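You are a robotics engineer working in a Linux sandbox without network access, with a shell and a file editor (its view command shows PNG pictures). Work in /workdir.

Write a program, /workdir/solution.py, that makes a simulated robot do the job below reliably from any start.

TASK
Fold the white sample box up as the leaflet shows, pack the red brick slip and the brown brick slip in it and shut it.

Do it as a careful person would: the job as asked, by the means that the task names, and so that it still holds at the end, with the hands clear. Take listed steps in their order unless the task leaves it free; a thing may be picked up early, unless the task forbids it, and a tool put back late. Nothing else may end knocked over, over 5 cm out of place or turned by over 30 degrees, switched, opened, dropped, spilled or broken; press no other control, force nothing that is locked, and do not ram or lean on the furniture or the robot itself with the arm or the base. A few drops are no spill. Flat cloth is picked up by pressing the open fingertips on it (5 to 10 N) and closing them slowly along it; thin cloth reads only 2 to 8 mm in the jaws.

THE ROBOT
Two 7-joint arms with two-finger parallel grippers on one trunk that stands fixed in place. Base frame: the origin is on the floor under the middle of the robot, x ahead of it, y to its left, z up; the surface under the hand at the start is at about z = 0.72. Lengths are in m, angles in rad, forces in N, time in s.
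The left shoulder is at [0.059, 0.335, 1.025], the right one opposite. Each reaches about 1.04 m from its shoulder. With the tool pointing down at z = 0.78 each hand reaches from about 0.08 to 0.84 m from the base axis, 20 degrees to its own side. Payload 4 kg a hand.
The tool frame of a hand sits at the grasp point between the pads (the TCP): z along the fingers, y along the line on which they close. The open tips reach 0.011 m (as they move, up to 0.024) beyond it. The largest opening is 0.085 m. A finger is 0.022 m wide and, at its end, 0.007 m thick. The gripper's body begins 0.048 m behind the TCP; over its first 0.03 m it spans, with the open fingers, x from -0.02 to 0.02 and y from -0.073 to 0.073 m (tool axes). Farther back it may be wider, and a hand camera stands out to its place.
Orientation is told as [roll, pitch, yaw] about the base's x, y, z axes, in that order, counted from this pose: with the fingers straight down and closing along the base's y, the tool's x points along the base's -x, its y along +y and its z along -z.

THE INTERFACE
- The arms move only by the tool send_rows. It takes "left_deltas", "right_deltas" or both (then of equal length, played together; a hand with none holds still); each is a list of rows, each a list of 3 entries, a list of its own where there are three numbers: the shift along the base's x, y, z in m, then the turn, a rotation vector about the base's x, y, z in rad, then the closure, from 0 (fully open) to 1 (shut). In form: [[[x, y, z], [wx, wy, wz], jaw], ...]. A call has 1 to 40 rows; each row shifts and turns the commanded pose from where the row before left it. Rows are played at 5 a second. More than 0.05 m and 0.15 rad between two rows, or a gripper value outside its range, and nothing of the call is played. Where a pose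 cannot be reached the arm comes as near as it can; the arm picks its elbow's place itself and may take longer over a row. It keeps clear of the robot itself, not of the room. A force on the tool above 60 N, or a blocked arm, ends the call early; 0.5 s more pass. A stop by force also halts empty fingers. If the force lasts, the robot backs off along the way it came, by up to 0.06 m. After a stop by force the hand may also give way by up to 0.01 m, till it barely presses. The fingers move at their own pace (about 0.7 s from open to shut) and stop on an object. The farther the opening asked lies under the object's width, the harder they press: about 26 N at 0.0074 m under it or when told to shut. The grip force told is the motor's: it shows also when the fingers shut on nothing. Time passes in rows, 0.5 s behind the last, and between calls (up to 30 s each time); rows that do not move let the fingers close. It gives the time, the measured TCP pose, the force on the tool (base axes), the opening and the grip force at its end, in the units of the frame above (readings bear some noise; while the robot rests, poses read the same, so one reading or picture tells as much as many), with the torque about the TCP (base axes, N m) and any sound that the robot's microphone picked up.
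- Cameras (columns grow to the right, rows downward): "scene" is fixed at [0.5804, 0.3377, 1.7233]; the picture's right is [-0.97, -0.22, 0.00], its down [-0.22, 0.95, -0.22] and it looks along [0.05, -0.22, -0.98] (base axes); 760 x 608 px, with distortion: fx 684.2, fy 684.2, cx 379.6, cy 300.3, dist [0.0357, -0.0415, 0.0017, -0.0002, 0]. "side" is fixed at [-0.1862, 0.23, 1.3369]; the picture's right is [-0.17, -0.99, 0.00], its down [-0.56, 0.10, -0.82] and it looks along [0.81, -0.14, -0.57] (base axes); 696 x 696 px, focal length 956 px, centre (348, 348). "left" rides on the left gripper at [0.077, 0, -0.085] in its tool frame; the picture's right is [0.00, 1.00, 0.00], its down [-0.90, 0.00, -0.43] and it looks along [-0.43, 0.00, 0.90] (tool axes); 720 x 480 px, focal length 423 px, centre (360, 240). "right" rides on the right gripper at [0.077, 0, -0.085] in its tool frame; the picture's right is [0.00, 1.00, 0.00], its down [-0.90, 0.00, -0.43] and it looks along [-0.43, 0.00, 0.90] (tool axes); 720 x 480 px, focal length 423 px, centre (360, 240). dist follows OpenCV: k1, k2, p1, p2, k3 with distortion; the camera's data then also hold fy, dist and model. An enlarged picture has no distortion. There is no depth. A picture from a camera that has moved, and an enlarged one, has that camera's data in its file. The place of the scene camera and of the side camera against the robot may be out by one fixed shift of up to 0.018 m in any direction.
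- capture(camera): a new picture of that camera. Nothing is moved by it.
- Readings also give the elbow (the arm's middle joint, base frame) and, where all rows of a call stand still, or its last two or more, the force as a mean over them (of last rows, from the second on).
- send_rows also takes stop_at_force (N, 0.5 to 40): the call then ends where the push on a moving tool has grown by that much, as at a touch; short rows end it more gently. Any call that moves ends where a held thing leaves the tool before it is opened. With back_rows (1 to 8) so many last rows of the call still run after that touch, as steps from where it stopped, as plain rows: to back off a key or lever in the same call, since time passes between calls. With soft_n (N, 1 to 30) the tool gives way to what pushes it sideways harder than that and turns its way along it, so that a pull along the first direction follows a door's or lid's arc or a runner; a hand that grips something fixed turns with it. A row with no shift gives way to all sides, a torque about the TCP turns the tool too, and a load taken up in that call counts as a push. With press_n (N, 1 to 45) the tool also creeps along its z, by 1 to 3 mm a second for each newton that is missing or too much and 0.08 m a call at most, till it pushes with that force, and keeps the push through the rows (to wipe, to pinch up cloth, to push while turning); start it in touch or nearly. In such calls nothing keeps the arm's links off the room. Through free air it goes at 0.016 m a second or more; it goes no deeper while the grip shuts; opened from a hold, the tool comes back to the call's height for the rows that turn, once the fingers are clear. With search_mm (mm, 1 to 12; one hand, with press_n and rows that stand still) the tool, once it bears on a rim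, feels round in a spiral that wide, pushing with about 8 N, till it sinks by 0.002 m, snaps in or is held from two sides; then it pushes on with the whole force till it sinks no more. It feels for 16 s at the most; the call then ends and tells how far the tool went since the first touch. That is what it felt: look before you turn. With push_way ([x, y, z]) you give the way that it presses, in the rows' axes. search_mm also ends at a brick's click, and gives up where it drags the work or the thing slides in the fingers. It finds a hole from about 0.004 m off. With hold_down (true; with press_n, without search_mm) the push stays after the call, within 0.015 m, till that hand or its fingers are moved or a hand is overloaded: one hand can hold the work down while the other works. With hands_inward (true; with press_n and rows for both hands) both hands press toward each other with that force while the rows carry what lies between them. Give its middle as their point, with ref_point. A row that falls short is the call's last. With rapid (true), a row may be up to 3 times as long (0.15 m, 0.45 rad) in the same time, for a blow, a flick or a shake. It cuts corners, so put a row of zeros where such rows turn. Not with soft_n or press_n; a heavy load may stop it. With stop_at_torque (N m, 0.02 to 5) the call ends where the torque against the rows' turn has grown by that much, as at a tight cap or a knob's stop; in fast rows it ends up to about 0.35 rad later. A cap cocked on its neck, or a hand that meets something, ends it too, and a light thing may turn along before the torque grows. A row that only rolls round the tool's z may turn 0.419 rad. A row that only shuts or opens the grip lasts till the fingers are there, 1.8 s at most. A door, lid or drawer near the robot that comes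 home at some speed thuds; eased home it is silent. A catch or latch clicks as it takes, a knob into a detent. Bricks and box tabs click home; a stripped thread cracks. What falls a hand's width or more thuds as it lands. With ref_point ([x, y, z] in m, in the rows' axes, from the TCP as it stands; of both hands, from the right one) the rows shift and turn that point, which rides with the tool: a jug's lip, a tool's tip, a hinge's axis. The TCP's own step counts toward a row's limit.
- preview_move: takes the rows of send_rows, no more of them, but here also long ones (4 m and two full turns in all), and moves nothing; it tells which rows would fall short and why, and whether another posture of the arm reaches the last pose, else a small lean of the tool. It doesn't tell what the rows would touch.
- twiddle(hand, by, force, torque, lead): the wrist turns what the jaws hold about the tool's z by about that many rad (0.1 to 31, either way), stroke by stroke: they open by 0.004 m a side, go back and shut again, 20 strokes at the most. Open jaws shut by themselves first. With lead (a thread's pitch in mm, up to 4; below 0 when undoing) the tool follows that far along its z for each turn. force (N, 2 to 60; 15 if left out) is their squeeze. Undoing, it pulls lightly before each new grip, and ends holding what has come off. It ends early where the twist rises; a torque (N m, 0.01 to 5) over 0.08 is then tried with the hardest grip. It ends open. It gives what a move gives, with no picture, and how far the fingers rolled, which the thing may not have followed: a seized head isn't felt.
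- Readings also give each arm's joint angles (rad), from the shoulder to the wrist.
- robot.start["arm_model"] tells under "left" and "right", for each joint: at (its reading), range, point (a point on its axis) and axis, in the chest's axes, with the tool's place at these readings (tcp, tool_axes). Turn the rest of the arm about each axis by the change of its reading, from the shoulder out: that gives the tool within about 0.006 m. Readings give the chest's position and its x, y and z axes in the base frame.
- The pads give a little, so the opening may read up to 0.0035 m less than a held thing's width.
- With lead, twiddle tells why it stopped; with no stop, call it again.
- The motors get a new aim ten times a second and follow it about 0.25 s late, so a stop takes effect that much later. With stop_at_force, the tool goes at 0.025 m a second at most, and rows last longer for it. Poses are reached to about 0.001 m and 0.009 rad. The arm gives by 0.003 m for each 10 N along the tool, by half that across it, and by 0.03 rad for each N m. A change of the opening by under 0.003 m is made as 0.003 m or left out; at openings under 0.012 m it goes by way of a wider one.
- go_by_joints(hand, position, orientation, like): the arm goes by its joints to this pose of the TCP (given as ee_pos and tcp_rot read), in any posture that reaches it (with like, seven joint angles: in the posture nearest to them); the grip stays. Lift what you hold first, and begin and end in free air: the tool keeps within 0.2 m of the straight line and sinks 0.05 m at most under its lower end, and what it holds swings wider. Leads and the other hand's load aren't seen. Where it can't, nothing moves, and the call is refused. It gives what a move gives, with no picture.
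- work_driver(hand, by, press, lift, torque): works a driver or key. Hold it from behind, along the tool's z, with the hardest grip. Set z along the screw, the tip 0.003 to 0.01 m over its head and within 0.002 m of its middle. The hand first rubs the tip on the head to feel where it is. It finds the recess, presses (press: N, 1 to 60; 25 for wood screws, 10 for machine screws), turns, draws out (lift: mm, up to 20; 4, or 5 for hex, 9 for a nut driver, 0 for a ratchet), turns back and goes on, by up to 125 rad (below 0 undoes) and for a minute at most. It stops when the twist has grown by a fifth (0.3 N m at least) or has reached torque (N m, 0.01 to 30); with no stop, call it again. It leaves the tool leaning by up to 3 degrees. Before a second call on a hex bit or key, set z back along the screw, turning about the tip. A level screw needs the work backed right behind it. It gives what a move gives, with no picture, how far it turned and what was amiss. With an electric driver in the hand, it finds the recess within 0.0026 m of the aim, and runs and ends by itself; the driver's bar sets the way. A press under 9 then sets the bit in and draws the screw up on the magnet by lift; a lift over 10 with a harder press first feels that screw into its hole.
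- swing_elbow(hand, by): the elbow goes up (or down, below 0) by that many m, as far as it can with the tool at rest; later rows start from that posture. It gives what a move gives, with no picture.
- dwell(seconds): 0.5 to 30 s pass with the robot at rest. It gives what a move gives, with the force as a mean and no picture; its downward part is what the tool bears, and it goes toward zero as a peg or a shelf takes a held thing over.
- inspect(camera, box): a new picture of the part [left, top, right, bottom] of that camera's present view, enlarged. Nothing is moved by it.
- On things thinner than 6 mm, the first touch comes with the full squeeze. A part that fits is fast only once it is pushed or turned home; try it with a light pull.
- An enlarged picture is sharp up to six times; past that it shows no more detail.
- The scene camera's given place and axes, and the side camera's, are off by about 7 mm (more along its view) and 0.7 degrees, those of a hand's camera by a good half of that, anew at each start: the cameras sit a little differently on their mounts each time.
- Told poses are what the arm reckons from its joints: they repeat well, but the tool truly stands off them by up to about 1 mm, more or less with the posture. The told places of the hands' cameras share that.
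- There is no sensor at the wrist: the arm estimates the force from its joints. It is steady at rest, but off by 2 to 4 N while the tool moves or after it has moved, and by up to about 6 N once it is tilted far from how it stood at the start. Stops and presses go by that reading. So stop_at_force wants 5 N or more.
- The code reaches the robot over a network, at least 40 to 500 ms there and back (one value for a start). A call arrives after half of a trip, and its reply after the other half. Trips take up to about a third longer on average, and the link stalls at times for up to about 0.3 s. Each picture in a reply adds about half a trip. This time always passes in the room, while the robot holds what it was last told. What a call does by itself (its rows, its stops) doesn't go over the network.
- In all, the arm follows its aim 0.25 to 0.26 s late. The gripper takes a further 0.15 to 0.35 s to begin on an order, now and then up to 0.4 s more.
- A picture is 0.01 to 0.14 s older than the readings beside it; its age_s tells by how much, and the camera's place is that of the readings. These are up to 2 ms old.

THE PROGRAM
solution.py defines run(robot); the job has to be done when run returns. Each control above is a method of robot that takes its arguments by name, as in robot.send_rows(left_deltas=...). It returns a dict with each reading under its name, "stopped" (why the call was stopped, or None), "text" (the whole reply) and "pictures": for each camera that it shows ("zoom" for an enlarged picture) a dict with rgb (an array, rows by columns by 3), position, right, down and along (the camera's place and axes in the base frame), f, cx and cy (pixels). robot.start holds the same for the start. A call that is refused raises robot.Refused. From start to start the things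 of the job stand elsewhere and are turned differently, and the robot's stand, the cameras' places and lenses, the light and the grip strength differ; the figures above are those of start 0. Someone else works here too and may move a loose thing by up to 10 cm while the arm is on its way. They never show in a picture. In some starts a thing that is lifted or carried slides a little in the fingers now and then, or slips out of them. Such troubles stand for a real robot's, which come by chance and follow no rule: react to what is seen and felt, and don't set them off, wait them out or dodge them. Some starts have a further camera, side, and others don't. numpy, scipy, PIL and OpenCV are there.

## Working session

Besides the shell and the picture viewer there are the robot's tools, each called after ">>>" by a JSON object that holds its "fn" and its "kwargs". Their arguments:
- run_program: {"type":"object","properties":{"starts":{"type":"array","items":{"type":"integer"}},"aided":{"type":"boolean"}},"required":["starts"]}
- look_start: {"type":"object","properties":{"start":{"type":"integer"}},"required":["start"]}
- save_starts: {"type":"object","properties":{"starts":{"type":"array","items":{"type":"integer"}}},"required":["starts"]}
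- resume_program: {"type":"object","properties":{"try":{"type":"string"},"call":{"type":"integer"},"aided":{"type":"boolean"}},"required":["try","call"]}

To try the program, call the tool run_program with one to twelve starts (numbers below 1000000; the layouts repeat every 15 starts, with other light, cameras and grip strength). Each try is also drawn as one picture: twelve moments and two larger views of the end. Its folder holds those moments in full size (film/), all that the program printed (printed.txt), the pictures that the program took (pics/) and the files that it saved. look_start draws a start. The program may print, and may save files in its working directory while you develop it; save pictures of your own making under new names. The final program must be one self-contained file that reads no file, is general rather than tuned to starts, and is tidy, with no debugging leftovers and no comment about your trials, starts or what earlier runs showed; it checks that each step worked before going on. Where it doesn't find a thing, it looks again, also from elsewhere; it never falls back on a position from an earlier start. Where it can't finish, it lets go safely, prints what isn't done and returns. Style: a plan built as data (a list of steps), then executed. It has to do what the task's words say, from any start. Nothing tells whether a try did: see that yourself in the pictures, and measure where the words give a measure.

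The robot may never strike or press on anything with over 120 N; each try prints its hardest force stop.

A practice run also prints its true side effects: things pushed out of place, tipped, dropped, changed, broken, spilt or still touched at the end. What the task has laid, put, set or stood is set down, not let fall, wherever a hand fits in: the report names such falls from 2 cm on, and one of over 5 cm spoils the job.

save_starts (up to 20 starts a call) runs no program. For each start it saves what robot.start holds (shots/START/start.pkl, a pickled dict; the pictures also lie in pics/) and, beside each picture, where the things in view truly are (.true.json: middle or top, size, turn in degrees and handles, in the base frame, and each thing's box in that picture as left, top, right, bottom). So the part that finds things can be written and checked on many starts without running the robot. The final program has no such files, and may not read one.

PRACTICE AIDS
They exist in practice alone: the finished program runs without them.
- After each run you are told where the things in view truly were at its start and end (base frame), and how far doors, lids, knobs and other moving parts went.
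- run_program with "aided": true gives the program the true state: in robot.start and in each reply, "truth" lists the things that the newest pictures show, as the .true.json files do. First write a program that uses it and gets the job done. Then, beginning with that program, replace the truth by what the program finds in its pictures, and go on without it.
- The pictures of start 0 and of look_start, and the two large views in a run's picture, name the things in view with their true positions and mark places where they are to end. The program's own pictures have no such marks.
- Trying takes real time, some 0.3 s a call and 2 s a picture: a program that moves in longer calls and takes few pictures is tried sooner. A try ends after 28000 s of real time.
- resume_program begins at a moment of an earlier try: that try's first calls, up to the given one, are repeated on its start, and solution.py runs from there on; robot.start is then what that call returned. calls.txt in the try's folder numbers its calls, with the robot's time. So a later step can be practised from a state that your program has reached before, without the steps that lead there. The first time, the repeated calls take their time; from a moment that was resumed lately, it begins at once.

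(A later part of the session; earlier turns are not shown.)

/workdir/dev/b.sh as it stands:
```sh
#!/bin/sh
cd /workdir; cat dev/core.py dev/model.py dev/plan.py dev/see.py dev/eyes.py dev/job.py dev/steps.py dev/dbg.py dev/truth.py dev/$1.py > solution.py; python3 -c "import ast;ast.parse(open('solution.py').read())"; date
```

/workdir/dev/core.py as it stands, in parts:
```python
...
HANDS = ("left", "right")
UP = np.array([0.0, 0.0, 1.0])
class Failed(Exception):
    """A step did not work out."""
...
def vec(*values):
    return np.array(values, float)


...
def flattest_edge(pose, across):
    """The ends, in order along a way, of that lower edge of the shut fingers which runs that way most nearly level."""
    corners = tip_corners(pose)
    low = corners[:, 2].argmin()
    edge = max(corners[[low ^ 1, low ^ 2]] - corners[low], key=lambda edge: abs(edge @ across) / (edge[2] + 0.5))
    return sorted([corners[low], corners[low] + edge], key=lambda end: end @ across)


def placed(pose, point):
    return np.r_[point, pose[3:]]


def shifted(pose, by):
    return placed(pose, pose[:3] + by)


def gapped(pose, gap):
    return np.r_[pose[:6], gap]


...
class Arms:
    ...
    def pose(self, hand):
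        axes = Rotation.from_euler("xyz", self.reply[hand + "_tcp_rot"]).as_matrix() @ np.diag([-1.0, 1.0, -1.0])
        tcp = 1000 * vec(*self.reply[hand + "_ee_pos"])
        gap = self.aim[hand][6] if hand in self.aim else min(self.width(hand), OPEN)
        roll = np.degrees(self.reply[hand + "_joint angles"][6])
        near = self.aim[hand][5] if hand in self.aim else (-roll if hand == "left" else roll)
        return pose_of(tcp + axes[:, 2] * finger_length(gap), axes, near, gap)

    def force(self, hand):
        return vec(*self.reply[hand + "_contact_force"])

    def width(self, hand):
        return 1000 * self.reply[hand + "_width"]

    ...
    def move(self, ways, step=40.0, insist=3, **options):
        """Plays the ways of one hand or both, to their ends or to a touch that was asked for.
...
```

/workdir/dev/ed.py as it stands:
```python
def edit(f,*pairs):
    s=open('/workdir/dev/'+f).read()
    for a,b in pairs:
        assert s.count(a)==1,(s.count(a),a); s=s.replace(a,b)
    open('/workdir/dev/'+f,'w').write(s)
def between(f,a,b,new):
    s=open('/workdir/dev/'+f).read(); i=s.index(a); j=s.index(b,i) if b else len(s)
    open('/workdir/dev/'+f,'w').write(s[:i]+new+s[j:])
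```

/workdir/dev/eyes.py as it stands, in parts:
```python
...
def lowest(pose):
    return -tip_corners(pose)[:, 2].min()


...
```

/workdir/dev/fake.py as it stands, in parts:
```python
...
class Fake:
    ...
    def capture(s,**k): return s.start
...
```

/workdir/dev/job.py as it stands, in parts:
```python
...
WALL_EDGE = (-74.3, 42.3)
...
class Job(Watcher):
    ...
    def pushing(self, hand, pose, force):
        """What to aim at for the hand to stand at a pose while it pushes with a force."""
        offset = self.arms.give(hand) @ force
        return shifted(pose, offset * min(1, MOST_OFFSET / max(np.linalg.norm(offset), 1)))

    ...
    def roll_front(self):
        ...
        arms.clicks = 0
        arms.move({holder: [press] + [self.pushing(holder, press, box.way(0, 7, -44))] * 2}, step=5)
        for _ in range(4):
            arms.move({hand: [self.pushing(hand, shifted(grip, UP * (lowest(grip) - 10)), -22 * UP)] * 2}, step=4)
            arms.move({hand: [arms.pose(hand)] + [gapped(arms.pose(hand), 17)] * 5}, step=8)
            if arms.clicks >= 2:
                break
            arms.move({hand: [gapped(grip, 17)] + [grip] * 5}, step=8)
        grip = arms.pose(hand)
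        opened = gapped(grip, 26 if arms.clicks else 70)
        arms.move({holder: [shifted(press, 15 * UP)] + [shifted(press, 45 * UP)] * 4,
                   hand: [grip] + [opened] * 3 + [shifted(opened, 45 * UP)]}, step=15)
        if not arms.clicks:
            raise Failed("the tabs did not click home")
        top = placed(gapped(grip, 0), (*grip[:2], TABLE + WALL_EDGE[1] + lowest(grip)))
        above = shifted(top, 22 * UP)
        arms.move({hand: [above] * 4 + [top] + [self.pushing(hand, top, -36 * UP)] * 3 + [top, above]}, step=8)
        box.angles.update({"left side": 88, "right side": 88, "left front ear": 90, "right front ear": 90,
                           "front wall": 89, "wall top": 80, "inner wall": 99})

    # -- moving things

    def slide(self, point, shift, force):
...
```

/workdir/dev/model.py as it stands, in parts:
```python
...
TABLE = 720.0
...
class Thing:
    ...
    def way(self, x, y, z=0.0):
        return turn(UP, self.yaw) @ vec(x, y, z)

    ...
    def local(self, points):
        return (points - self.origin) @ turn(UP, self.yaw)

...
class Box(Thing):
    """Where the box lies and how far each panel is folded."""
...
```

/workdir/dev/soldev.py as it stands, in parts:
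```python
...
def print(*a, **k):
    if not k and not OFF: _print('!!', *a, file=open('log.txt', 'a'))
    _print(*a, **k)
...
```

>>> {"fn": "resume_program", "kwargs": {"try": "089_start5122", "call": 137, "aided": true}}

```text
start 5122: the program ran to its end; ended at 333 s after 30 calls; force stops 0; side effects: none; picture: runs/095_start5122/film.png
truly, at the start (base frame, m): white sample box middle [0.568, 0.129, 0.721], turned -18.0 degrees; red brick slip middle [0.374, 0.018, 0.73], turned 18.0 degrees; white sample box inside top [0.568, 0.13, 0.723], turned -18.0 degrees; brown brick slip middle [0.508, -0.111, 0.73], turned 176.0 degrees; white sample box left lid wing middle [0.536, 0.332, 0.721], turned to 0.0 degrees (shut 90.0, open 0.0); white sample box lid middle [0.623, 0.302, 0.721], turned to 0.0 degrees (shut 90.0, open 0.0); white sample box left back ear middle [0.5, 0.248, 0.721], turned to 0.0 degrees (shut 90.0, open 0.0); white sample box back wall middle [0.596, 0.218, 0.721], turned to -0.0 degrees (shut 90.0, open 0.0); white sample box lid flap middle [0.648, 0.382, 0.721], turned to 0.0 degrees (shut 90.0, open 0.0); white sample box right lid wing middle [0.711, 0.277, 0.721], turned to 0.0 degrees (shut 90.0, open 0.0); white sample box left side middle [0.471, 0.159, 0.721], turned to 0.0 degrees (shut 90.0, open 0.0); white sample box inner wall middle [0.526, -0.004, 0.721], turned to 0.0 degrees (shut 90.0, open 0.0); white sample box right back ear middle [0.692, 0.187, 0.721], turned to 0.0 degrees (shut 90.0, open 0.0); white sample box wall top middle [0.532, 0.017, 0.721], turned to 0.0 degrees (shut 90.0, open 0.0); white sample box front wall middle [0.539, 0.039, 0.721], turned to -0.0 degrees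 (shut 90.0, open 0.0); white sample box right front ear middle [0.635, 0.008, 0.721], turned to 0.0 degrees (shut 90.0, open 0.0)
truly, at the end (base frame, m): white sample box middle [0.546, 0.128, 0.722], turned -20.0 degrees; red brick slip middle [0.376, -0.004, 0.73], turned -12.0 degrees; white sample box inside top [0.546, 0.13, 0.723], turned -20.0 degrees; brown brick slip middle [0.508, -0.111, 0.73], turned 176.0 degrees; white sample box wall top middle [0.521, 0.062, 0.761], turned to 88.7 degrees (shut 90.0, open 0.0); white sample box right front ear middle [0.575, 0.042, 0.741], turned to 89.5 degrees (shut 90.0, open 0.0); white sample box inner wall middle [0.523, 0.065, 0.741], turned to 90.3 degrees (shut 90.0, open 0.0); white sample box right side middle [0.623, 0.1, 0.741], turned to 89.0 degrees (shut 90.0, open 0.0); white sample box front wall middle [0.52, 0.059, 0.741], turned to 89.2 degrees (shut 90.0, open 0.0); white sample box left front ear middle [0.467, 0.082, 0.741], turned to 89.5 degrees (shut 90.0, open 0.0); white sample box left side middle [0.469, 0.156, 0.741], turned to 89.0 degrees (shut 90.0, open 0.0); white sample box right back ear middle [0.627, 0.177, 0.741], turned to 82.4 degrees (shut 90.0, open 0.0); white sample box left back ear middle [0.515, 0.218, 0.741], turned to 82.9 degrees (shut 90.0, open 0.0); white sample box back wall middle [0.578, 0.216, 0.722], turned to -0.1 degrees (shut 90.0, open 0.0); white sample box lid middle [0.608, 0.3, 0.722], turned to 0.1 degrees (shut 90.0, open 0.0); white sample box right lid wing middle [0.695, 0.27, 0.722], turned to 0.0 degrees (shut 90.0, open 0.0)
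truly, parts that move: white sample box left lid wing turns from 90 (shut) to 0 (open) degrees: 0 at the start, 0 to 0 on the way, 0 at the end; white sample box lid turns from 90 (shut) to 0 (open) degrees: 0 at the start, 0 to 0.1 on the way, 0.1 at the end; white sample box left back ear turns from 90 (shut) to 0 (open) degrees: 0 at the start, 0 to 83.1 on the way, 82.9 at the end; white sample box back wall turns from 90 (shut) to 0 (open) degrees: -0 at the start, -0.6 to -0 on the way, -0.1 at the end; white sample box lid flap turns from 90 (shut) to 0 (open) degrees: 0 at the start, 0 to 0 on the way, 0 at the end; white sample box right lid wing turns from 90 (shut) to 0 (open) degrees: 0 at the start, 0 to 0 on the way, 0 at the end; white sample box left side turns from 90 (shut) to 0 (open) degrees: 0 at the start, 0 to 89 on the way, 89 at the end; white sample box inner wall turns from 90 (shut) to 0 (open) degrees: 0 at the start, 0 to 97.5 on the way, 90.3 at the end
[564.4  72.4 783.7  10.7  -4.4 -17.8  26.2] [ 33.9 -73.8  63.7]
press 36 [ 33.8 -74.   43.8] [ 0.4  0.5 37.3] {'wall top': 81.3, 'inner wall': 97.5, 'front wall': 90.1} [0.555, 0.153, 0.722]
after [ 33.6 -73.8  66.4] [-1.4  0.   0.7] {'wall top': 81.3, 'inner wall': 97.5, 'front wall': 89.3} [0.555, 0.153, 0.722]
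press 36 [ 33.7 -71.1  43.4] [-0.9  1.2 35.9] {'wall top': 88.4, 'inner wall': 92.4, 'front wall': 90.6} [0.555, 0.152, 0.722]
after [ 34.  -71.5  65.7] [-0.1  0.6  0.7] {'wall top': 87.1, 'inner wall': 91.8, 'front wall': 89.2} [0.555, 0.152, 0.722]
press 36 [ 34.1 -69.7  42.8] [ 0.7  2.8 34.5] {'wall top': 90.7, 'inner wall': 90.0, 'front wall': 89.5} [0.555, 0.152, 0.722]
after [ 34.  -69.4  65.6] [0.2 0.7 0.7] {'wall top': 88.9, 'inner wall': 90.0, 'front wall': 89.2} [0.554, 0.152, 0.722]
press 36 [ 30.7 -76.3  15.1] [ 0.5 -0.3  1.3] {'wall top': 88.7, 'inner wall': 90.3, 'front wall': 89.2} [0.546, 0.128, 0.722]
after [ 34.2 -68.1  65.1] [-0.5  0.8  0.7] {'wall top': 88.7, 'inner wall': 90.3, 'front wall': 89.2} [0.546, 0.128, 0.722]
press 36 [ 30.4 -73.8  14.9] [0.  0.3 1.9] {'wall top': 88.7, 'inner wall': 90.3, 'front wall': 89.2} [0.546, 0.128, 0.722]
after [ 33.8 -66.4  65.1] [-0.7  0.   1. ] {'wall top': 88.7, 'inner wall': 90.3, 'front wall': 89.2} [0.546, 0.128, 0.722]
```

```bash
cd /workdir; cp dev/final_089.py solution.py
```

```text
(no output)
```

```bash
cd /workdir; cp dev/job.py dev/job_089.bak; cd dev; python3 - <<'E'
from ed import *
edit('job.py', ('''        grip = arms.pose(hand)
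        opened = gapped(grip, 26 if arms.clicks else 70)
        arms.move({holder: [shifted(press, 15 * UP)] + [shifted(press, 45 * UP)] * 4,
                   hand: [grip] + [opened] * 3 + [shifted(opened, 45 * UP)]}, step=15)
        if not arms.clicks:
            raise Failed("the tabs did not click home")
        top = placed(gapped(grip, 0), (*grip[:2], TABLE + WALL_EDGE[1] + lowest(grip)))
        above = shifted(top, 22 * UP)
        arms.move({hand: [above] * 4 + [top] + [self.pushing(hand, top, -36 * UP)] * 3 + [top, above]}, step=8)
        box.angles.update({"left side": 88, "right side": 88, "left front ear": 90, "right front ear": 90,
                           "front wall": 89, "wall top": 80, "inner wall": 99})
''', '''        grip = arms.pose(hand)
        centring, opened = (gapped(grip, gap if arms.clicks else 70) for gap in (0, 26))
        arms.move({holder: [shifted(press, 15 * UP)] + [shifted(press, 45 * UP)] * 6,
                   hand: [grip] * 2 + [centring] * 5}, step=15)
        arms.move({hand: [opened] * 5 + [shifted(opened, 45 * UP)]}, step=15)
        if not arms.clicks:
            raise Failed("the tabs did not click home")
        box.angles.update({"left side": 88, "right side": 88, "left front ear": 90, "right front ear": 90,
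                           "front wall": 89, "wall top": 80, "inner wall": 99})
        top = centring + np.r_[0, 0, 0, box.way(0, 9)[:2], 0, 0]
        top[2] = TABLE + WALL_EDGE[1] + lowest(top) - 1
        above = shifted(top, 22 * UP)
        arms.move({hand: [above] * 4 + [top] + [self.pushing(hand, top, -36 * UP)] * 3 + [top, above]}, step=8)
'''))
E
cd ..; cat dev/core.py dev/model.py dev/plan.py dev/see.py dev/eyes.py dev/job.py > solution.py; cat >> solution.py <<'E'

def run(robot):
    self = job = Job(robot); arms = job.arms; hand, holder = 'right', 'left'
    box = Box(vec(555, 153, TABLE), -18)
    def show(tag):
        t = {}
        for cam in ('scene', 'left'):
            t.update({x['name'].replace('white sample box ', ''): x for x in robot.capture(camera=cam).get('truth') or []})
        print(tag, *[(box.local(arms.pose(h)[:3]).round(1), arms.force(h), arms.width(h)) for h in HANDS], {k: t[k]['now'] for k in ('wall top', 'inner wall', 'front wall') if k in t}, t['white sample box']['centre'])
    show('start')
    print(arms.pose(holder).round(1), flattest_edge(arms.pose(holder), box.way(0, 1)))
    grip = arms.pose(hand); press = arms.pose(holder)
    centring, opened = (gapped(grip, gap) for gap in (0, 26))
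    arms.move({holder: [shifted(press, 45 * UP)] + [shifted(press, 75 * UP)] * 6, hand: [grip] * 2 + [centring] * 5}, step=15)
    show('centred')
    arms.move({hand: [opened] * 5 + [shifted(opened, 45 * UP)]}, step=15)
    show('lifted')
    top = centring + np.r_[0, 0, 0, box.way(0, 9)[:2], 0, 0]
    top[2] = TABLE + WALL_EDGE[1] + lowest(top) - 1
    above = shifted(top, 22 * UP)
    arms.move({hand: [above] * 4 + [top] + [self.pushing(hand, top, -36 * UP)] * 3}, step=8)
    show('press')
    arms.move({hand: [top, above]}, step=8)
    show('after')
E
```

```text
(no output)
```

>>> {"fn": "resume_program", "kwargs": {"try": "089_start5122", "call": 136, "aided": true}}

```text
start 5122: the program ran to its end; ended at 312 s after 14 calls; force stops 0; side effects: none; picture: runs/096_start5122/film.png
truly, at the start (base frame, m): white sample box middle [0.568, 0.129, 0.721], turned -18.0 degrees; red brick slip middle [0.374, 0.018, 0.73], turned 18.0 degrees; white sample box inside top [0.568, 0.13, 0.723], turned -18.0 degrees; brown brick slip middle [0.508, -0.111, 0.73], turned 176.0 degrees; white sample box left lid wing middle [0.536, 0.332, 0.721], turned to 0.0 degrees (shut 90.0, open 0.0); white sample box lid middle [0.623, 0.302, 0.721], turned to 0.0 degrees (shut 90.0, open 0.0); white sample box left back ear middle [0.5, 0.248, 0.721], turned to 0.0 degrees (shut 90.0, open 0.0); white sample box back wall middle [0.596, 0.218, 0.721], turned to -0.0 degrees (shut 90.0, open 0.0); white sample box lid flap middle [0.648, 0.382, 0.721], turned to 0.0 degrees (shut 90.0, open 0.0); white sample box right lid wing middle [0.711, 0.277, 0.721], turned to 0.0 degrees (shut 90.0, open 0.0); white sample box left side middle [0.471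, 0.159, 0.721], turned to 0.0 degrees (shut 90.0, open 0.0); white sample box inner wall middle [0.526, -0.004, 0.721], turned to 0.0 degrees (shut 90.0, open 0.0); white sample box right back ear middle [0.692, 0.187, 0.721], turned to 0.0 degrees (shut 90.0, open 0.0); white sample box wall top middle [0.532, 0.017, 0.721], turned to 0.0 degrees (shut 90.0, open 0.0); white sample box front wall middle [0.539, 0.039, 0.721], turned to -0.0 degrees (shut 90.0, open 0.0); white sample box right front ear middle [0.635, 0.008, 0.721], turned to 0.0 degrees (shut 90.0, open 0.0)
truly, at the end (base frame, m): white sample box middle [0.557, 0.149, 0.722], turned -18.0 degrees; red brick slip middle [0.376, -0.004, 0.73], turned -12.0 degrees; white sample box inside top [0.558, 0.151, 0.723], turned -18.0 degrees; brown brick slip middle [0.508, -0.111, 0.73], turned 176.0 degrees; white sample box wall top middle [0.536, 0.081, 0.761], turned to 85.7 degrees (shut 90.0, open 0.0); white sample box right front ear middle [0.591, 0.064, 0.741], turned to 89.5 degrees (shut 90.0, open 0.0); white sample box inner wall middle [0.537, 0.085, 0.742], turned to 93.2 degrees (shut 90.0, open 0.0); white sample box front wall middle [0.535, 0.078, 0.741], turned to 89.2 degrees (shut 90.0, open 0.0); white sample box left front ear middle [0.481, 0.099, 0.741], turned to 89.5 degrees (shut 90.0, open 0.0); white sample box right side middle [0.635, 0.124, 0.741], turned to 88.8 degrees (shut 90.0, open 0.0); white sample box left side middle [0.479, 0.174, 0.741], turned to 88.8 degrees (shut 90.0, open 0.0); white sample box right back ear middle [0.637, 0.201, 0.741], turned to 82.5 degrees (shut 90.0, open 0.0); white sample box left back ear middle [0.523, 0.237, 0.741],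 turned to 83.1 degrees (shut 90.0, open 0.0); white sample box back wall middle [0.586, 0.239, 0.722], turned to -0.1 degrees (shut 90.0, open 0.0); white sample box lid middle [0.613, 0.323, 0.722], turned to 0.1 degrees (shut 90.0, open 0.0); white sample box left lid wing middle [0.526, 0.353, 0.722], turned to 0.3 degrees (shut 90.0, open 0.0)
truly, parts that move: white sample box left lid wing turns from 90 (shut) to 0 (open) degrees: 0 at the start, 0 to 0.3 on the way, 0.3 at the end; white sample box lid turns from 90 (shut) to 0 (open) degrees: 0 at the start, -0.1 to 0.3 on the way, 0.1 at the end; white sample box left back ear turns from 90 (shut) to 0 (open) degrees: 0 at the start, -72.2 to 160.6 on the way, 83.1 at the end; white sample box back wall turns from 90 (shut) to 0 (open) degrees: -0 at the start, -0.5 to 0.3 on the way, -0.1 at the end; white sample box lid flap turns from 90 (shut) to 0 (open) degrees: 0 at the start, 0 to 0 on the way, -0 at the end; white sample box right lid wing turns from 90 (shut) to 0 (open) degrees: 0 at the start, 0 to 0 on the way, 0 at the end; white sample box left side turns from 90 (shut) to 0 (open) degrees: 0 at the start, 0 to 160.3 on the way, 88.8 at the end; white sample box inner wall turns from 90 (shut) to 0 (open) degrees: 0 at the start, 0 to 125.2 on the way, 93.2 at the end
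start (array([-54.4, -68.5,  44.1]), array([ 1.9, -5.6, 42.3]), 0.0) (array([ 33.7, -73.6,  18.5]), array([-0.7,  0.2,  1.7]), 17.5) {'wall top': 83.1, 'inner wall': 97.4, 'front wall': 90.7} [0.559, 0.15, 0.722]
[ 482.1  104.7  764.1  -13.5   11.2 -167.8    0. ] [array([-9.22609125, -9.20501144, -0.38341196]), array([-11.79118296,   4.15075041,  -3.70665285])]
centred (array([-68.6, -63.5,  93.9]), array([-1.2,  0.1,  0.7]), 0.0) (array([ 34. , -73.4,  18.2]), array([-0.3, -0.1,  0.8]), 9.5) {'wall top': 81.2, 'inner wall': 99.4, 'front wall': 89.5} [0.558, 0.15, 0.722]
lifted (array([-68.5, -63.5,  93.9]), array([-1.2,  0.1,  0.6]), 0.0) (array([ 33.5, -73.2,  62.8]), array([-0.9,  1.1,  1.4]), 26.200000000000003) {'wall top': 79.2, 'inner wall': 99.5, 'front wall': 89.3} [0.558, 0.15, 0.722]
press (array([-69. , -63.7,  94.2]), array([-1.3,  0. ,  0.6]), 0.0) (array([ 34.4, -73.9,  43.2]), array([ 2. ,  2.3, 35.5]), 0.0) {'wall top': 87.2, 'inner wall': 93.5, 'front wall': 89.5} [0.558, 0.149, 0.722]
after (array([-68.5, -63.6,  93.9]), array([-1.3,  0.1,  0.7]), 0.0) (array([ 33.7, -73.4,  66.4]), array([0.1, 0.2, 0.7]), 0.0) {'wall top': 85.7, 'inner wall': 93.2, 'front wall': 89.2} [0.557, 0.149, 0.722]
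```

```bash
cd /workdir; cp solution.py dev/e13_full.txt; cp dev/final_089.py solution.py
```

```text
(no output)
```

```bash
cd /workdir/dev; python3 - <<'E'
from ed import *
edit('job.py', ('''        top = centring + np.r_[0, 0, 0, box.way(0, 9)[:2], 0, 0]
''', '''        top = centring + np.r_[box.way(0, 0.5), box.way(0, 9)[:2], 0, 0]
'''))
E
cd ..; dev/b.sh e2
```

```text
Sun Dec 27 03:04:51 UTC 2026
```

>>> {"fn": "run_program", "kwargs": {"starts": [5170,5186,5202,5218,5234,5122], "aided": true}}

```text
start 5170: the program ran to its end; ended at 569 s after 255 calls; force stops 0; side effects: none; picture: runs/097_start5170/film.png
truly, at the start (base frame, m): white sample box middle [0.546, 0.098, 0.721], turned -67.0 degrees; red brick slip middle [0.396, -0.067, 0.73], turned 7.0 degrees; white sample box inside top [0.548, 0.099, 0.723], turned -67.0 degrees; brown brick slip middle [0.563, -0.154, 0.73], turned 163.0 degrees; white sample box left side middle [0.506, 0.191, 0.721], turned to 0.0 degrees (shut 90.0, open 0.0); white sample box left back ear middle [0.592, 0.227, 0.721], turned to 0.0 degrees (shut 90.0, open 0.0); white sample box left front ear middle [0.419, 0.153, 0.721], turned to 0.0 degrees (shut 90.0, open 0.0); white sample box back wall middle [0.632, 0.135, 0.721], turned to -0.0 degrees (shut 90.0, open 0.0); white sample box front wall middle [0.46, 0.061, 0.721], turned to -0.0 degrees (shut 90.0, open 0.0); white sample box wall top middle [0.439, 0.052, 0.721], turned to 0.0 degrees (shut 90.0, open 0.0); white sample box inner wall middle [0.418, 0.043, 0.721], turned to 0.0 degrees (shut 90.0, open 0.0); white sample box left lid wing middle [0.68, 0.255, 0.721], turned to 0.0 degrees (shut 90.0, open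 0.0); white sample box right side middle [0.586, 0.005, 0.721], turned to 0.0 degrees (shut 90.0, open 0.0); white sample box lid middle [0.714, 0.17, 0.721], turned to 0.0 degrees (shut 90.0, open 0.0); white sample box right back ear middle [0.671, 0.042, 0.721], turned to 0.0 degrees (shut 90.0, open 0.0); white sample box right front ear middle [0.499, -0.032, 0.721], turned to 0.0 degrees (shut 90.0, open 0.0)
truly, at the end (base frame, m): white sample box middle [0.396, 0.015, 0.721], turned -59.0 degrees; white sample box inside top [0.398, 0.016, 0.723], turned -59.0 degrees; white sample box right lid wing middle [0.439, -0.049, 0.746], turned to 91.2 degrees (shut 90.0, open 0.0); white sample box right side middle [0.438, -0.055, 0.741], turned to 89.3 degrees (shut 90.0, open 0.0); white sample box right back ear middle [0.488, 0.0, 0.741], turned to 89.2 degrees (shut 90.0, open 0.0); white sample box left back ear middle [0.427, 0.102, 0.741], turned to 89.2 degrees (shut 90.0, open 0.0); white sample box lid middle [0.403, 0.019, 0.761], turned to 93.0 degrees (shut 90.0, open 0.0); white sample box left lid wing middle [0.361, 0.084, 0.746], turned to 89.7 degrees (shut 90.0, open 0.0); white sample box back wall middle [0.461, 0.053, 0.741], turned to 86.7 degrees (shut 90.0, open 0.0); white sample box left side middle [0.355, 0.085, 0.741], turned to 89.3 degrees (shut 90.0, open 0.0); white sample box wall top middle [0.335, -0.021, 0.761], turned to 88.1 degrees (shut 90.0, open 0.0); white sample box lid flap middle [0.342, -0.017, 0.746], turned to 86.1 degrees (shut 90.0, open 0.0); white sample box inner wall middle [0.339, -0.019, 0.742], turned to 90.9 degrees (shut 90.0, open 0.0); white sample box front wall middle [0.332, -0.023, 0.741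], turned to 89.2 degrees (shut 90.0, open 0.0); white sample box left front ear middle [0.306, 0.028, 0.741], turned to 89.5 degrees (shut 90.0, open 0.0); leaflet middle [0.86, -0.036, 0.853], turned -127.0 degrees
truly, parts that move: white sample box left side turns from 90 (shut) to 0 (open) degrees: 0 at the start, 0 to 159.7 on the way, 89.3 at the end; white sample box left back ear turns from 90 (shut) to 0 (open) degrees: 0 at the start, -70.7 to 161.5 on the way, 89.2 at the end; white sample box left front ear turns from 90 (shut) to 0 (open) degrees: 0 at the start, -70.7 to 156.2 on the way, 89.5 at the end; white sample box back wall turns from 90 (shut) to 0 (open) degrees: -0 at the start, -0.6 to 90.6 on the way, 86.7 at the end; white sample box front wall turns from 90 (shut) to 0 (open) degrees: -0 at the start, -0.1 to 90.7 on the way, 89.2 at the end; white sample box wall top turns from 90 (shut) to 0 (open) degrees: 0 at the start, 0 to 91.9 on the way, 88.1 at the end; white sample box inner wall turns from 90 (shut) to 0 (open) degrees: 0 at the start, 0 to 125.6 on the way, 90.9 at the end; white sample box left lid wing turns from 90 (shut) to 0 (open) degrees: 0 at the start, 0 to 172 on the way, 89.7 at the end
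left: []

start 5186: the program ran to its end; ended at 565 s after 262 calls; force stops 0; side effects: none; picture: runs/097_start5186/film.png
truly, at the start (base frame, m): white sample box middle [0.591, 0.161, 0.721], turned -72.0 degrees; red brick slip middle [0.413, 0.035, 0.73], turned -106.0 degrees; white sample box inside top [0.592, 0.161, 0.723], turned -72.0 degrees; brown brick slip middle [0.522, -0.185, 0.73], turned -135.0 degrees; white sample box left front ear middle [0.469, 0.227, 0.721], turned to 0.0 degrees (shut 90.0, open 0.0); white sample box left side middle [0.559, 0.257, 0.721], turned to 0.0 degrees (shut 90.0, open 0.0); white sample box front wall middle [0.502, 0.131, 0.721], turned to -0.0 degrees (shut 90.0, open 0.0); white sample box wall top middle [0.48, 0.124, 0.721], turned to 0.0 degrees (shut 90.0, open 0.0); white sample box inner wall middle [0.459, 0.117, 0.721], turned to 0.0 degrees (shut 90.0, open 0.0); white sample box right front ear middle [0.533, 0.035, 0.721], turned to 0.0 degrees (shut 90.0, open 0.0); white sample box left back ear middle [0.647, 0.286, 0.721], turned to 0.0 degrees (shut 90.0, open 0.0); white sample box back wall middle [0.68, 0.191, 0.721], turned to -0.0 degrees (shut 90.0, open 0.0); white sample box right side middle [0.623, 0.065, 0.721], turned to 0.0 degrees (shut 90.0, open 0.0); white sample box left lid wing middle [0.737, 0.306, 0.721], turned to 0.0 degrees (shut 90.0, open 0.0); white sample box right back ear middle [0.711, 0.095, 0.721], turned to 0.0 degrees (shut 90.0, open 0.0); white sample box lid middle [0.764, 0.219, 0.721], turned to 0.0 degrees (shut 90.0, open 0.0)
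truly, at the end (base frame, m): white sample box middle [0.434, 0.005, 0.721], turned -38.0 degrees; red brick slip middle [0.409, 0.029, 0.733], turned -128.0 degrees; white sample box inside top [0.435, 0.006, 0.723], turned -38.0 degrees; brown brick slip middle [0.463, -0.01, 0.733], turned -127.0 degrees; white sample box wall top middle [0.391, -0.052, 0.761], turned to 83.7 degrees (shut 90.0, open 0.0); white sample box front wall middle [0.389, -0.054, 0.741], turned to 89.2 degrees (shut 90.0, open 0.0); white sample box inner wall middle [0.393, -0.048, 0.742], turned to 95.2 degrees (shut 90.0, open 0.0); white sample box lid flap middle [0.395, -0.045, 0.742], turned to 87.4 degrees (shut 90.0, open 0.0); white sample box left front ear middle [0.345, -0.016, 0.741], turned to 89.5 degrees (shut 90.0, open 0.0); white sample box lid middle [0.438, 0.009, 0.759], turned to 92.5 degrees (shut 90.0, open 0.0); white sample box right front ear middle [0.436, -0.087, 0.741], turned to 89.5 degrees (shut 90.0, open 0.0); white sample box left back ear middle [0.431, 0.097, 0.741], turned to 89.4 degrees (shut 90.0, open 0.0); white sample box left lid wing middle [0.375, 0.055, 0.744], turned to 90.0 degrees (shut 90.0, open 0.0); white sample box left side middle [0.369, 0.055, 0.741], turned to 89.1 degrees (shut 90.0, open 0.0); white sample box back wall middle [0.48, 0.064, 0.741], turned to 88.8 degrees (shut 90.0, open 0.0); white sample box right lid wing middle [0.497, -0.039, 0.744], turned to 92.8 degrees (shut 90.0, open 0.0)
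truly, parts that move: white sample box left front ear turns from 90 (shut) to 0 (open) degrees: 0 at the start, -77.4 to 149.4 on the way, 89.5 at the end; white sample box left side turns from 90 (shut) to 0 (open) degrees: 0 at the start, 0 to 161 on the way, 89.1 at the end; white sample box front wall turns from 90 (shut) to 0 (open) degrees: -0 at the start, -0.1 to 92.2 on the way, 89.2 at the end; white sample box wall top turns from 90 (shut) to 0 (open) degrees: 0 at the start, 0 to 86.5 on the way, 83.7 at the end; white sample box inner wall turns from 90 (shut) to 0 (open) degrees: 0 at the start, 0 to 125.2 on the way, 95.2 at the end; white sample box right front ear turns from 90 (shut) to 0 (open) degrees: 0 at the start, -78.9 to 156.4 on the way, 89.5 at the end; white sample box left back ear turns from 90 (shut) to 0 (open) degrees: 0 at the start, -77.3 to 160.4 on the way, 89.4 at the end; white sample box back wall turns from 90 (shut) to 0 (open) degrees: -0 at the start, -0.9 to 90.6 on the way, 88.8 at the end
left: []

start 5202: the program ran to its end; ended at 585 s after 268 calls; force stops 0; side effects: none; picture: runs/097_start5202/film.png
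truly, at the start (base frame, m): white sample box middle [0.619, 0.152, 0.721], turned -42.0 degrees; red brick slip middle [0.398, -0.061, 0.73], turned 126.0 degrees; white sample box inside top [0.62, 0.153, 0.723], turned -42.0 degrees; brown brick slip middle [0.542, -0.137, 0.73], turned -84.0 degrees; white sample box left side middle [0.543, 0.219, 0.721], turned to 0.0 degrees (shut 90.0, open 0.0); white sample box left front ear middle [0.481, 0.148, 0.721], turned to 0.0 degrees (shut 90.0, open 0.0); white sample box left back ear middle [0.605, 0.288, 0.721], turned to 0.0 degrees (shut 90.0, open 0.0); white sample box right front ear middle [0.632, 0.014, 0.721], turned to 0.0 degrees (shut 90.0, open 0.0); white sample box inner wall middle [0.527, 0.048, 0.721], turned to 0.0 degrees (shut 90.0, open 0.0); leaflet middle [0.824, -0.151, 0.853], turned -122.0 degrees; white sample box wall top middle [0.542, 0.065, 0.721], turned to 0.0 degrees (shut 90.0, open 0.0); white sample box front wall middle [0.557, 0.082, 0.721], turned to -0.0 degrees (shut 90.0, open 0.0); white sample box back wall middle [0.681, 0.222, 0.721], turned to -0.0 degrees (shut 90.0, open 0.0); white sample box left lid wing middle [0.673, 0.351, 0.721], turned to 0.0 degrees (shut 90.0, open 0.0); white sample box lid middle [0.74, 0.288, 0.721], turned to 0.0 degrees (shut 90.0, open 0.0); white sample box right side middle [0.695, 0.085, 0.721], turned to 0.0 degrees (shut 90.0, open 0.0)
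truly, at the end (base frame, m): white sample box middle [0.459, -0.02, 0.721], turned -43.0 degrees; red brick slip middle [0.44, 0.006, 0.733], turned 47.0 degrees; white sample box inside top [0.46, -0.019, 0.723], turned -43.0 degrees; brown brick slip middle [0.485, -0.036, 0.733], turned -131.0 degrees; white sample box wall top middle [0.41, -0.073, 0.761], turned to 87.9 degrees (shut 90.0, open 0.0); white sample box front wall middle [0.408, -0.075, 0.741], turned to 89.2 degrees (shut 90.0, open 0.0); white sample box lid flap middle [0.416, -0.066, 0.743], turned to 85.3 degrees (shut 90.0, open 0.0); white sample box inner wall middle [0.413, -0.07, 0.742], turned to 91.1 degrees (shut 90.0, open 0.0); white sample box left front ear middle [0.368, -0.033, 0.741], turned to 89.5 degrees (shut 90.0, open 0.0); white sample box right front ear middle [0.453, -0.112, 0.741], turned to 89.5 degrees (shut 90.0, open 0.0); white sample box lid middle [0.464, -0.015, 0.759], turned to 94.0 degrees (shut 90.0, open 0.0); white sample box left back ear middle [0.463, 0.072, 0.741], turned to 89.2 degrees (shut 90.0, open 0.0); white sample box left lid wing middle [0.405, 0.035, 0.745], turned to 89.9 degrees (shut 90.0, open 0.0); white sample box left side middle [0.399, 0.035, 0.741], turned to 89.6 degrees (shut 90.0, open 0.0); white sample box right lid wing middle [0.518, -0.069, 0.745], turned to 92.0 degrees (shut 90.0, open 0.0); white sample box back wall middle [0.51, 0.035, 0.741], turned to 86.8 degrees (shut 90.0, open 0.0)
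truly, parts that move: white sample box left side turns from 90 (shut) to 0 (open) degrees: 0 at the start, 0 to 160.7 on the way, 89.6 at the end; white sample box left front ear turns from 90 (shut) to 0 (open) degrees: 0 at the start, -73.6 to 157.9 on the way, 89.5 at the end; white sample box left back ear turns from 90 (shut) to 0 (open) degrees: 0 at the start, -73.5 to 164.8 on the way, 89.2 at the end; white sample box right front ear turns from 90 (shut) to 0 (open) degrees: 0 at the start, -73.8 to 150.6 on the way, 89.5 at the end; white sample box inner wall turns from 90 (shut) to 0 (open) degrees: 0 at the start, 0 to 125.2 on the way, 91.1 at the end; white sample box wall top turns from 90 (shut) to 0 (open) degrees: 0 at the start, 0 to 94.4 on the way, 87.9 at the end; white sample box front wall turns from 90 (shut) to 0 (open) degrees: -0 at the start, -0.1 to 90.9 on the way, 89.2 at the end; white sample box back wall turns from 90 (shut) to 0 (open) degrees: -0 at the start, -0.7 to 90.6 on the way, 86.8 at the end
roll the front over the ears and lock it: a hand could not get there
let go: a hand could not get there
look at the box: a hand could not get there
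left: []

start 5218: the program ran to its end; ended at 556 s after 269 calls; force stops 0; side effects: none; picture: runs/097_start5218/film.png
truly, at the start (base frame, m): white sample box middle [0.587, 0.051, 0.721], turned -97.0 degrees; red brick slip middle [0.362, 0.084, 0.73], turned -149.0 degrees; white sample box inside top [0.589, 0.05, 0.723], turned -97.0 degrees; brown brick slip middle [0.397, -0.133, 0.73], turned -75.0 degrees; white sample box left front ear middle [0.506, 0.163, 0.721], turned to 0.0 degrees (shut 90.0, open 0.0); white sample box left side middle [0.6, 0.151, 0.721], turned to 0.0 degrees (shut 90.0, open 0.0); white sample box front wall middle [0.494, 0.063, 0.721], turned to -0.0 degrees (shut 90.0, open 0.0); white sample box wall top middle [0.471, 0.066, 0.721], turned to 0.0 degrees (shut 90.0, open 0.0); white sample box inner wall middle [0.449, 0.068, 0.721], turned to 0.0 degrees (shut 90.0, open 0.0); leaflet middle [0.73, -0.286, 0.853], turned -164.0 degrees; white sample box left back ear middle [0.692, 0.139, 0.721], turned to 0.0 degrees (shut 90.0, open 0.0); white sample box right side middle [0.574, -0.05, 0.721], turned to 0.0 degrees (shut 90.0, open 0.0); white sample box right front ear middle [0.48, -0.037, 0.721], turned to 0.0 degrees (shut 90.0, open 0.0); white sample box back wall middle [0.68, 0.038, 0.721], turned to -0.0 degrees (shut 90.0, open 0.0); white sample box right back ear middle [0.666, -0.061, 0.721], turned to 0.0 degrees (shut 90.0, open 0.0); white sample box left lid wing middle [0.782, 0.117, 0.721], turned to 0.0 degrees (shut 90.0, open 0.0)
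truly, at the end (base frame, m): white sample box middle [0.404, 0.084, 0.721], turned -91.0 degrees; red brick slip middle [0.415, 0.12, 0.733], turned -2.0 degrees; white sample box inside top [0.406, 0.084, 0.723], turned -91.0 degrees; brown brick slip middle [0.411, 0.053, 0.733], turned -1.0 degrees; white sample box right lid wing middle [0.407, 0.007, 0.748], turned to 90.1 degrees (shut 90.0, open 0.0); white sample box left lid wing middle [0.41, 0.161, 0.748], turned to 90.2 degrees (shut 90.0, open 0.0); white sample box right side middle [0.403, 0.002, 0.741], turned to 89.5 degrees (shut 90.0, open 0.0); white sample box left side middle [0.406, 0.166, 0.741], turned to 89.1 degrees (shut 90.0, open 0.0); white sample box left back ear middle [0.477, 0.142, 0.741], turned to 89.2 degrees (shut 90.0, open 0.0); white sample box lid middle [0.412, 0.084, 0.762], turned to 92.1 degrees (shut 90.0, open 0.0); white sample box right back ear middle [0.474, 0.023, 0.741], turned to 89.2 degrees (shut 90.0, open 0.0); white sample box right front ear middle [0.332, 0.028, 0.741], turned to 89.5 degrees (shut 90.0, open 0.0); white sample box wall top middle [0.333, 0.085, 0.761], turned to 88.3 degrees (shut 90.0, open 0.0); white sample box left front ear middle [0.335, 0.143, 0.741], turned to 89.5 degrees (shut 90.0, open 0.0); white sample box back wall middle [0.48, 0.082, 0.741], turned to 86.6 degrees (shut 90.0, open 0.0); white sample box lid flap middle [0.342, 0.085, 0.748], turned to 86.9 degrees (shut 90.0, open 0.0)
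truly, parts that move: white sample box left front ear turns from 90 (shut) to 0 (open) degrees: 0 at the start, -78.1 to 153 on the way, 89.5 at the end; white sample box left side turns from 90 (shut) to 0 (open) degrees: 0 at the start, 0 to 161.1 on the way, 89.1 at the end; white sample box front wall turns from 90 (shut) to 0 (open) degrees: -0 at the start, -0.2 to 91.4 on the way, 89.2 at the end; white sample box wall top turns from 90 (shut) to 0 (open) degrees: 0 at the start, 0 to 94.4 on the way, 88.3 at the end; white sample box inner wall turns from 90 (shut) to 0 (open) degrees: 0 at the start, 0 to 124.7 on the way, 90.6 at the end; white sample box left back ear turns from 90 (shut) to 0 (open) degrees: 0 at the start, -78 to 153.5 on the way, 89.2 at the end; white sample box right side turns from 90 (shut) to 0 (open) degrees: 0 at the start, 0 to 161.1 on the way, 89.5 at the end; white sample box right front ear turns from 90 (shut) to 0 (open) degrees: 0 at the start, -77.9 to 154.9 on the way, 89.5 at the end
left: []

start 5234: the program ran to its end; ended at 581 s after 271 calls; force stops 0; side effects: none; picture: runs/097_start5234/film.png
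truly, at the start (base frame, m): white sample box middle [0.623, 0.17, 0.721], turned -52.0 degrees; red brick slip middle [0.441, 0.029, 0.73], turned -149.0 degrees; white sample box inside top [0.625, 0.171, 0.723], turned -52.0 degrees; brown brick slip middle [0.747, -0.057, 0.73], turned 30.0 degrees; white sample box left side middle [0.561, 0.25, 0.721], turned to 0.0 degrees (shut 90.0, open 0.0); white sample box left back ear middle [0.635, 0.306, 0.721], turned to 0.0 degrees (shut 90.0, open 0.0); white sample box left front ear middle [0.486, 0.191, 0.721], turned to 0.0 degrees (shut 90.0, open 0.0); white sample box left lid wing middle [0.713, 0.356, 0.721], turned to 0.0 degrees (shut 90.0, open 0.0); white sample box back wall middle [0.697, 0.227, 0.721], turned to -0.0 degrees (shut 90.0, open 0.0); white sample box front wall middle [0.549, 0.112, 0.721], turned to -0.0 degrees (shut 90.0, open 0.0); white sample box lid middle [0.767, 0.282, 0.721], turned to 0.0 degrees (shut 90.0, open 0.0); white sample box wall top middle [0.531, 0.098, 0.721], turned to 0.0 degrees (shut 90.0, open 0.0); white sample box inner wall middle [0.513, 0.084, 0.721], turned to 0.0 degrees (shut 90.0, open 0.0); white sample box lid flap middle [0.834, 0.333, 0.721], turned to 0.0 degrees (shut 90.0, open 0.0); white sample box right side middle [0.685, 0.09, 0.721], turned to 0.0 degrees (shut 90.0, open 0.0); white sample box right back ear middle [0.759, 0.147, 0.721], turned to 0.0 degrees (shut 90.0, open 0.0)
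truly, at the end (base frame, m): white sample box middle [0.481, 0.028, 0.721], turned -44.0 degrees; red brick slip middle [0.459, 0.057, 0.733], turned -133.0 degrees; white sample box inside top [0.482, 0.029, 0.723], turned -44.0 degrees; brown brick slip middle [0.507, 0.009, 0.733], turned 46.0 degrees; white sample box wall top middle [0.432, -0.023, 0.761], turned to 90.0 degrees (shut 90.0, open 0.0); white sample box lid flap middle [0.437, -0.017, 0.745], turned to 85.8 degrees (shut 90.0, open 0.0); white sample box front wall middle [0.429, -0.025, 0.741], turned to 89.2 degrees (shut 90.0, open 0.0); white sample box inner wall middle [0.434, -0.02, 0.741], turned to 88.9 degrees (shut 90.0, open 0.0); white sample box right front ear middle [0.473, -0.063, 0.741], turned to 89.5 degrees (shut 90.0, open 0.0); white sample box left front ear middle [0.39, 0.017, 0.741], turned to 89.5 degrees (shut 90.0, open 0.0); white sample box lid middle [0.486, 0.033, 0.76], turned to 93.4 degrees (shut 90.0, open 0.0); white sample box left back ear middle [0.488, 0.12, 0.741], turned to 89.2 degrees (shut 90.0, open 0.0); white sample box left lid wing middle [0.429, 0.085, 0.746], turned to 89.7 degrees (shut 90.0, open 0.0); white sample box left side middle [0.422, 0.085, 0.741], turned to 89.5 degrees (shut 90.0, open 0.0); white sample box right lid wing middle [0.539, -0.022, 0.746], turned to 92.2 degrees (shut 90.0, open 0.0); white sample box right side middle [0.54, -0.029, 0.741], turned to 89.5 degrees (shut 90.0, open 0.0)
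truly, parts that move: white sample box left side turns from 90 (shut) to 0 (open) degrees: 0 at the start, 0 to 161.1 on the way, 89.5 at the end; white sample box left back ear turns from 90 (shut) to 0 (open) degrees: 0 at the start, -78 to 162.2 on the way, 89.2 at the end; white sample box left front ear turns from 90 (shut) to 0 (open) degrees: 0 at the start, -78 to 154.6 on the way, 89.5 at the end; white sample box left lid wing turns from 90 (shut) to 0 (open) degrees: 0 at the start, 0 to 172 on the way, 89.7 at the end; white sample box back wall turns from 90 (shut) to 0 (open) degrees: -0 at the start, -0.8 to 90.6 on the way, 86.7 at the end; white sample box front wall turns from 90 (shut) to 0 (open) degrees: -0 at the start, -0.2 to 90.7 on the way, 89.2 at the end; white sample box lid turns from 90 (shut) to 0 (open) degrees: 0 at the start, -0.4 to 93.4 on the way, 93.4 at the end; white sample box wall top turns from 90 (shut) to 0 (open) degrees: 0 at the start, 0 to 94 on the way, 90 at the end
look at the box: a hand could not get there
let go: a hand could not get there
left: []

start 5122: the program ran to its end; ended at 600 s after 287 calls; force stops 0; side effects: none; picture: runs/097_start5122/film.png
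truly, at the start (base frame, m): white sample box middle [0.568, 0.129, 0.721], turned -18.0 degrees; red brick slip middle [0.374, 0.018, 0.73], turned 18.0 degrees; white sample box inside top [0.568, 0.13, 0.723], turned -18.0 degrees; brown brick slip middle [0.508, -0.111, 0.73], turned 176.0 degrees; white sample box left lid wing middle [0.536, 0.332, 0.721], turned to 0.0 degrees (shut 90.0, open 0.0); white sample box lid middle [0.623, 0.302, 0.721], turned to 0.0 degrees (shut 90.0, open 0.0); white sample box left back ear middle [0.5, 0.248, 0.721], turned to 0.0 degrees (shut 90.0, open 0.0); white sample box back wall middle [0.596, 0.218, 0.721], turned to -0.0 degrees (shut 90.0, open 0.0); white sample box lid flap middle [0.648, 0.382, 0.721], turned to 0.0 degrees (shut 90.0, open 0.0); white sample box right lid wing middle [0.711, 0.277, 0.721], turned to 0.0 degrees (shut 90.0, open 0.0); white sample box left side middle [0.471, 0.159, 0.721], turned to 0.0 degrees (shut 90.0, open 0.0); white sample box inner wall middle [0.526, -0.004, 0.721], turned to 0.0 degrees (shut 90.0, open 0.0); white sample box right back ear middle [0.692, 0.187, 0.721], turned to 0.0 degrees (shut 90.0, open 0.0); white sample box wall top middle [0.532, 0.017, 0.721], turned to 0.0 degrees (shut 90.0, open 0.0); white sample box front wall middle [0.539, 0.039, 0.721], turned to -0.0 degrees (shut 90.0, open 0.0); white sample box right front ear middle [0.635, 0.008, 0.721], turned to 0.0 degrees (shut 90.0, open 0.0)
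truly, at the end (base frame, m): white sample box middle [0.434, 0.057, 0.721], turned -35.0 degrees; red brick slip middle [0.407, 0.085, 0.733], turned 58.0 degrees; white sample box inside top [0.435, 0.059, 0.723], turned -35.0 degrees; brown brick slip middle [0.461, 0.044, 0.733], turned 55.0 degrees; white sample box wall top middle [0.393, -0.001, 0.761], turned to 89.1 degrees (shut 90.0, open 0.0); white sample box front wall middle [0.391, -0.003, 0.741], turned to 89.2 degrees (shut 90.0, open 0.0); white sample box inner wall middle [0.395, 0.003, 0.741], turned to 89.8 degrees (shut 90.0, open 0.0); white sample box left front ear middle [0.346, 0.033, 0.741], turned to 89.5 degrees (shut 90.0, open 0.0); white sample box lid flap middle [0.398, 0.006, 0.741], turned to 84.5 degrees (shut 90.0, open 0.0); white sample box lid middle [0.438, 0.063, 0.758], turned to 94.9 degrees (shut 90.0, open 0.0); white sample box left back ear middle [0.426, 0.15, 0.741], turned to 89.2 degrees (shut 90.0, open 0.0); white sample box right front ear middle [0.44, -0.034, 0.741], turned to 89.5 degrees (shut 90.0, open 0.0); white sample box left lid wing middle [0.374, 0.106, 0.744], turned to 88.7 degrees (shut 90.0, open 0.0); white sample box left side middle [0.367, 0.105, 0.741], turned to 89.5 degrees (shut 90.0, open 0.0); white sample box back wall middle [0.477, 0.119, 0.741], turned to 86.9 degrees (shut 90.0, open 0.0); white sample box right lid wing middle [0.499, 0.017, 0.744], turned to 92.1 degrees (shut 90.0, open 0.0)
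truly, parts that move: white sample box left lid wing turns from 90 (shut) to 0 (open) degrees: 0 at the start, 0 to 170.9 on the way, 88.7 at the end; white sample box lid turns from 90 (shut) to 0 (open) degrees: 0 at the start, -0.3 to 94.9 on the way, 94.9 at the end; white sample box left back ear turns from 90 (shut) to 0 (open) degrees: 0 at the start, -64.1 to 160.7 on the way, 89.2 at the end; white sample box back wall turns from 90 (shut) to 0 (open) degrees: -0 at the start, -0.8 to 90.6 on the way, 86.9 at the end; white sample box lid flap turns from 90 (shut) to 0 (open) degrees: 0 at the start, -0.1 to 124.7 on the way, 84.5 at the end; white sample box right lid wing turns from 90 (shut) to 0 (open) degrees: 0 at the start, 0 to 172 on the way, 92.1 at the end; white sample box left side turns from 90 (shut) to 0 (open) degrees: 0 at the start, 0 to 157.6 on the way, 89.5 at the end; white sample box inner wall turns from 90 (shut) to 0 (open) degrees: 0 at the start, 0 to 124.6 on the way, 89.8 at the end
left: []
```

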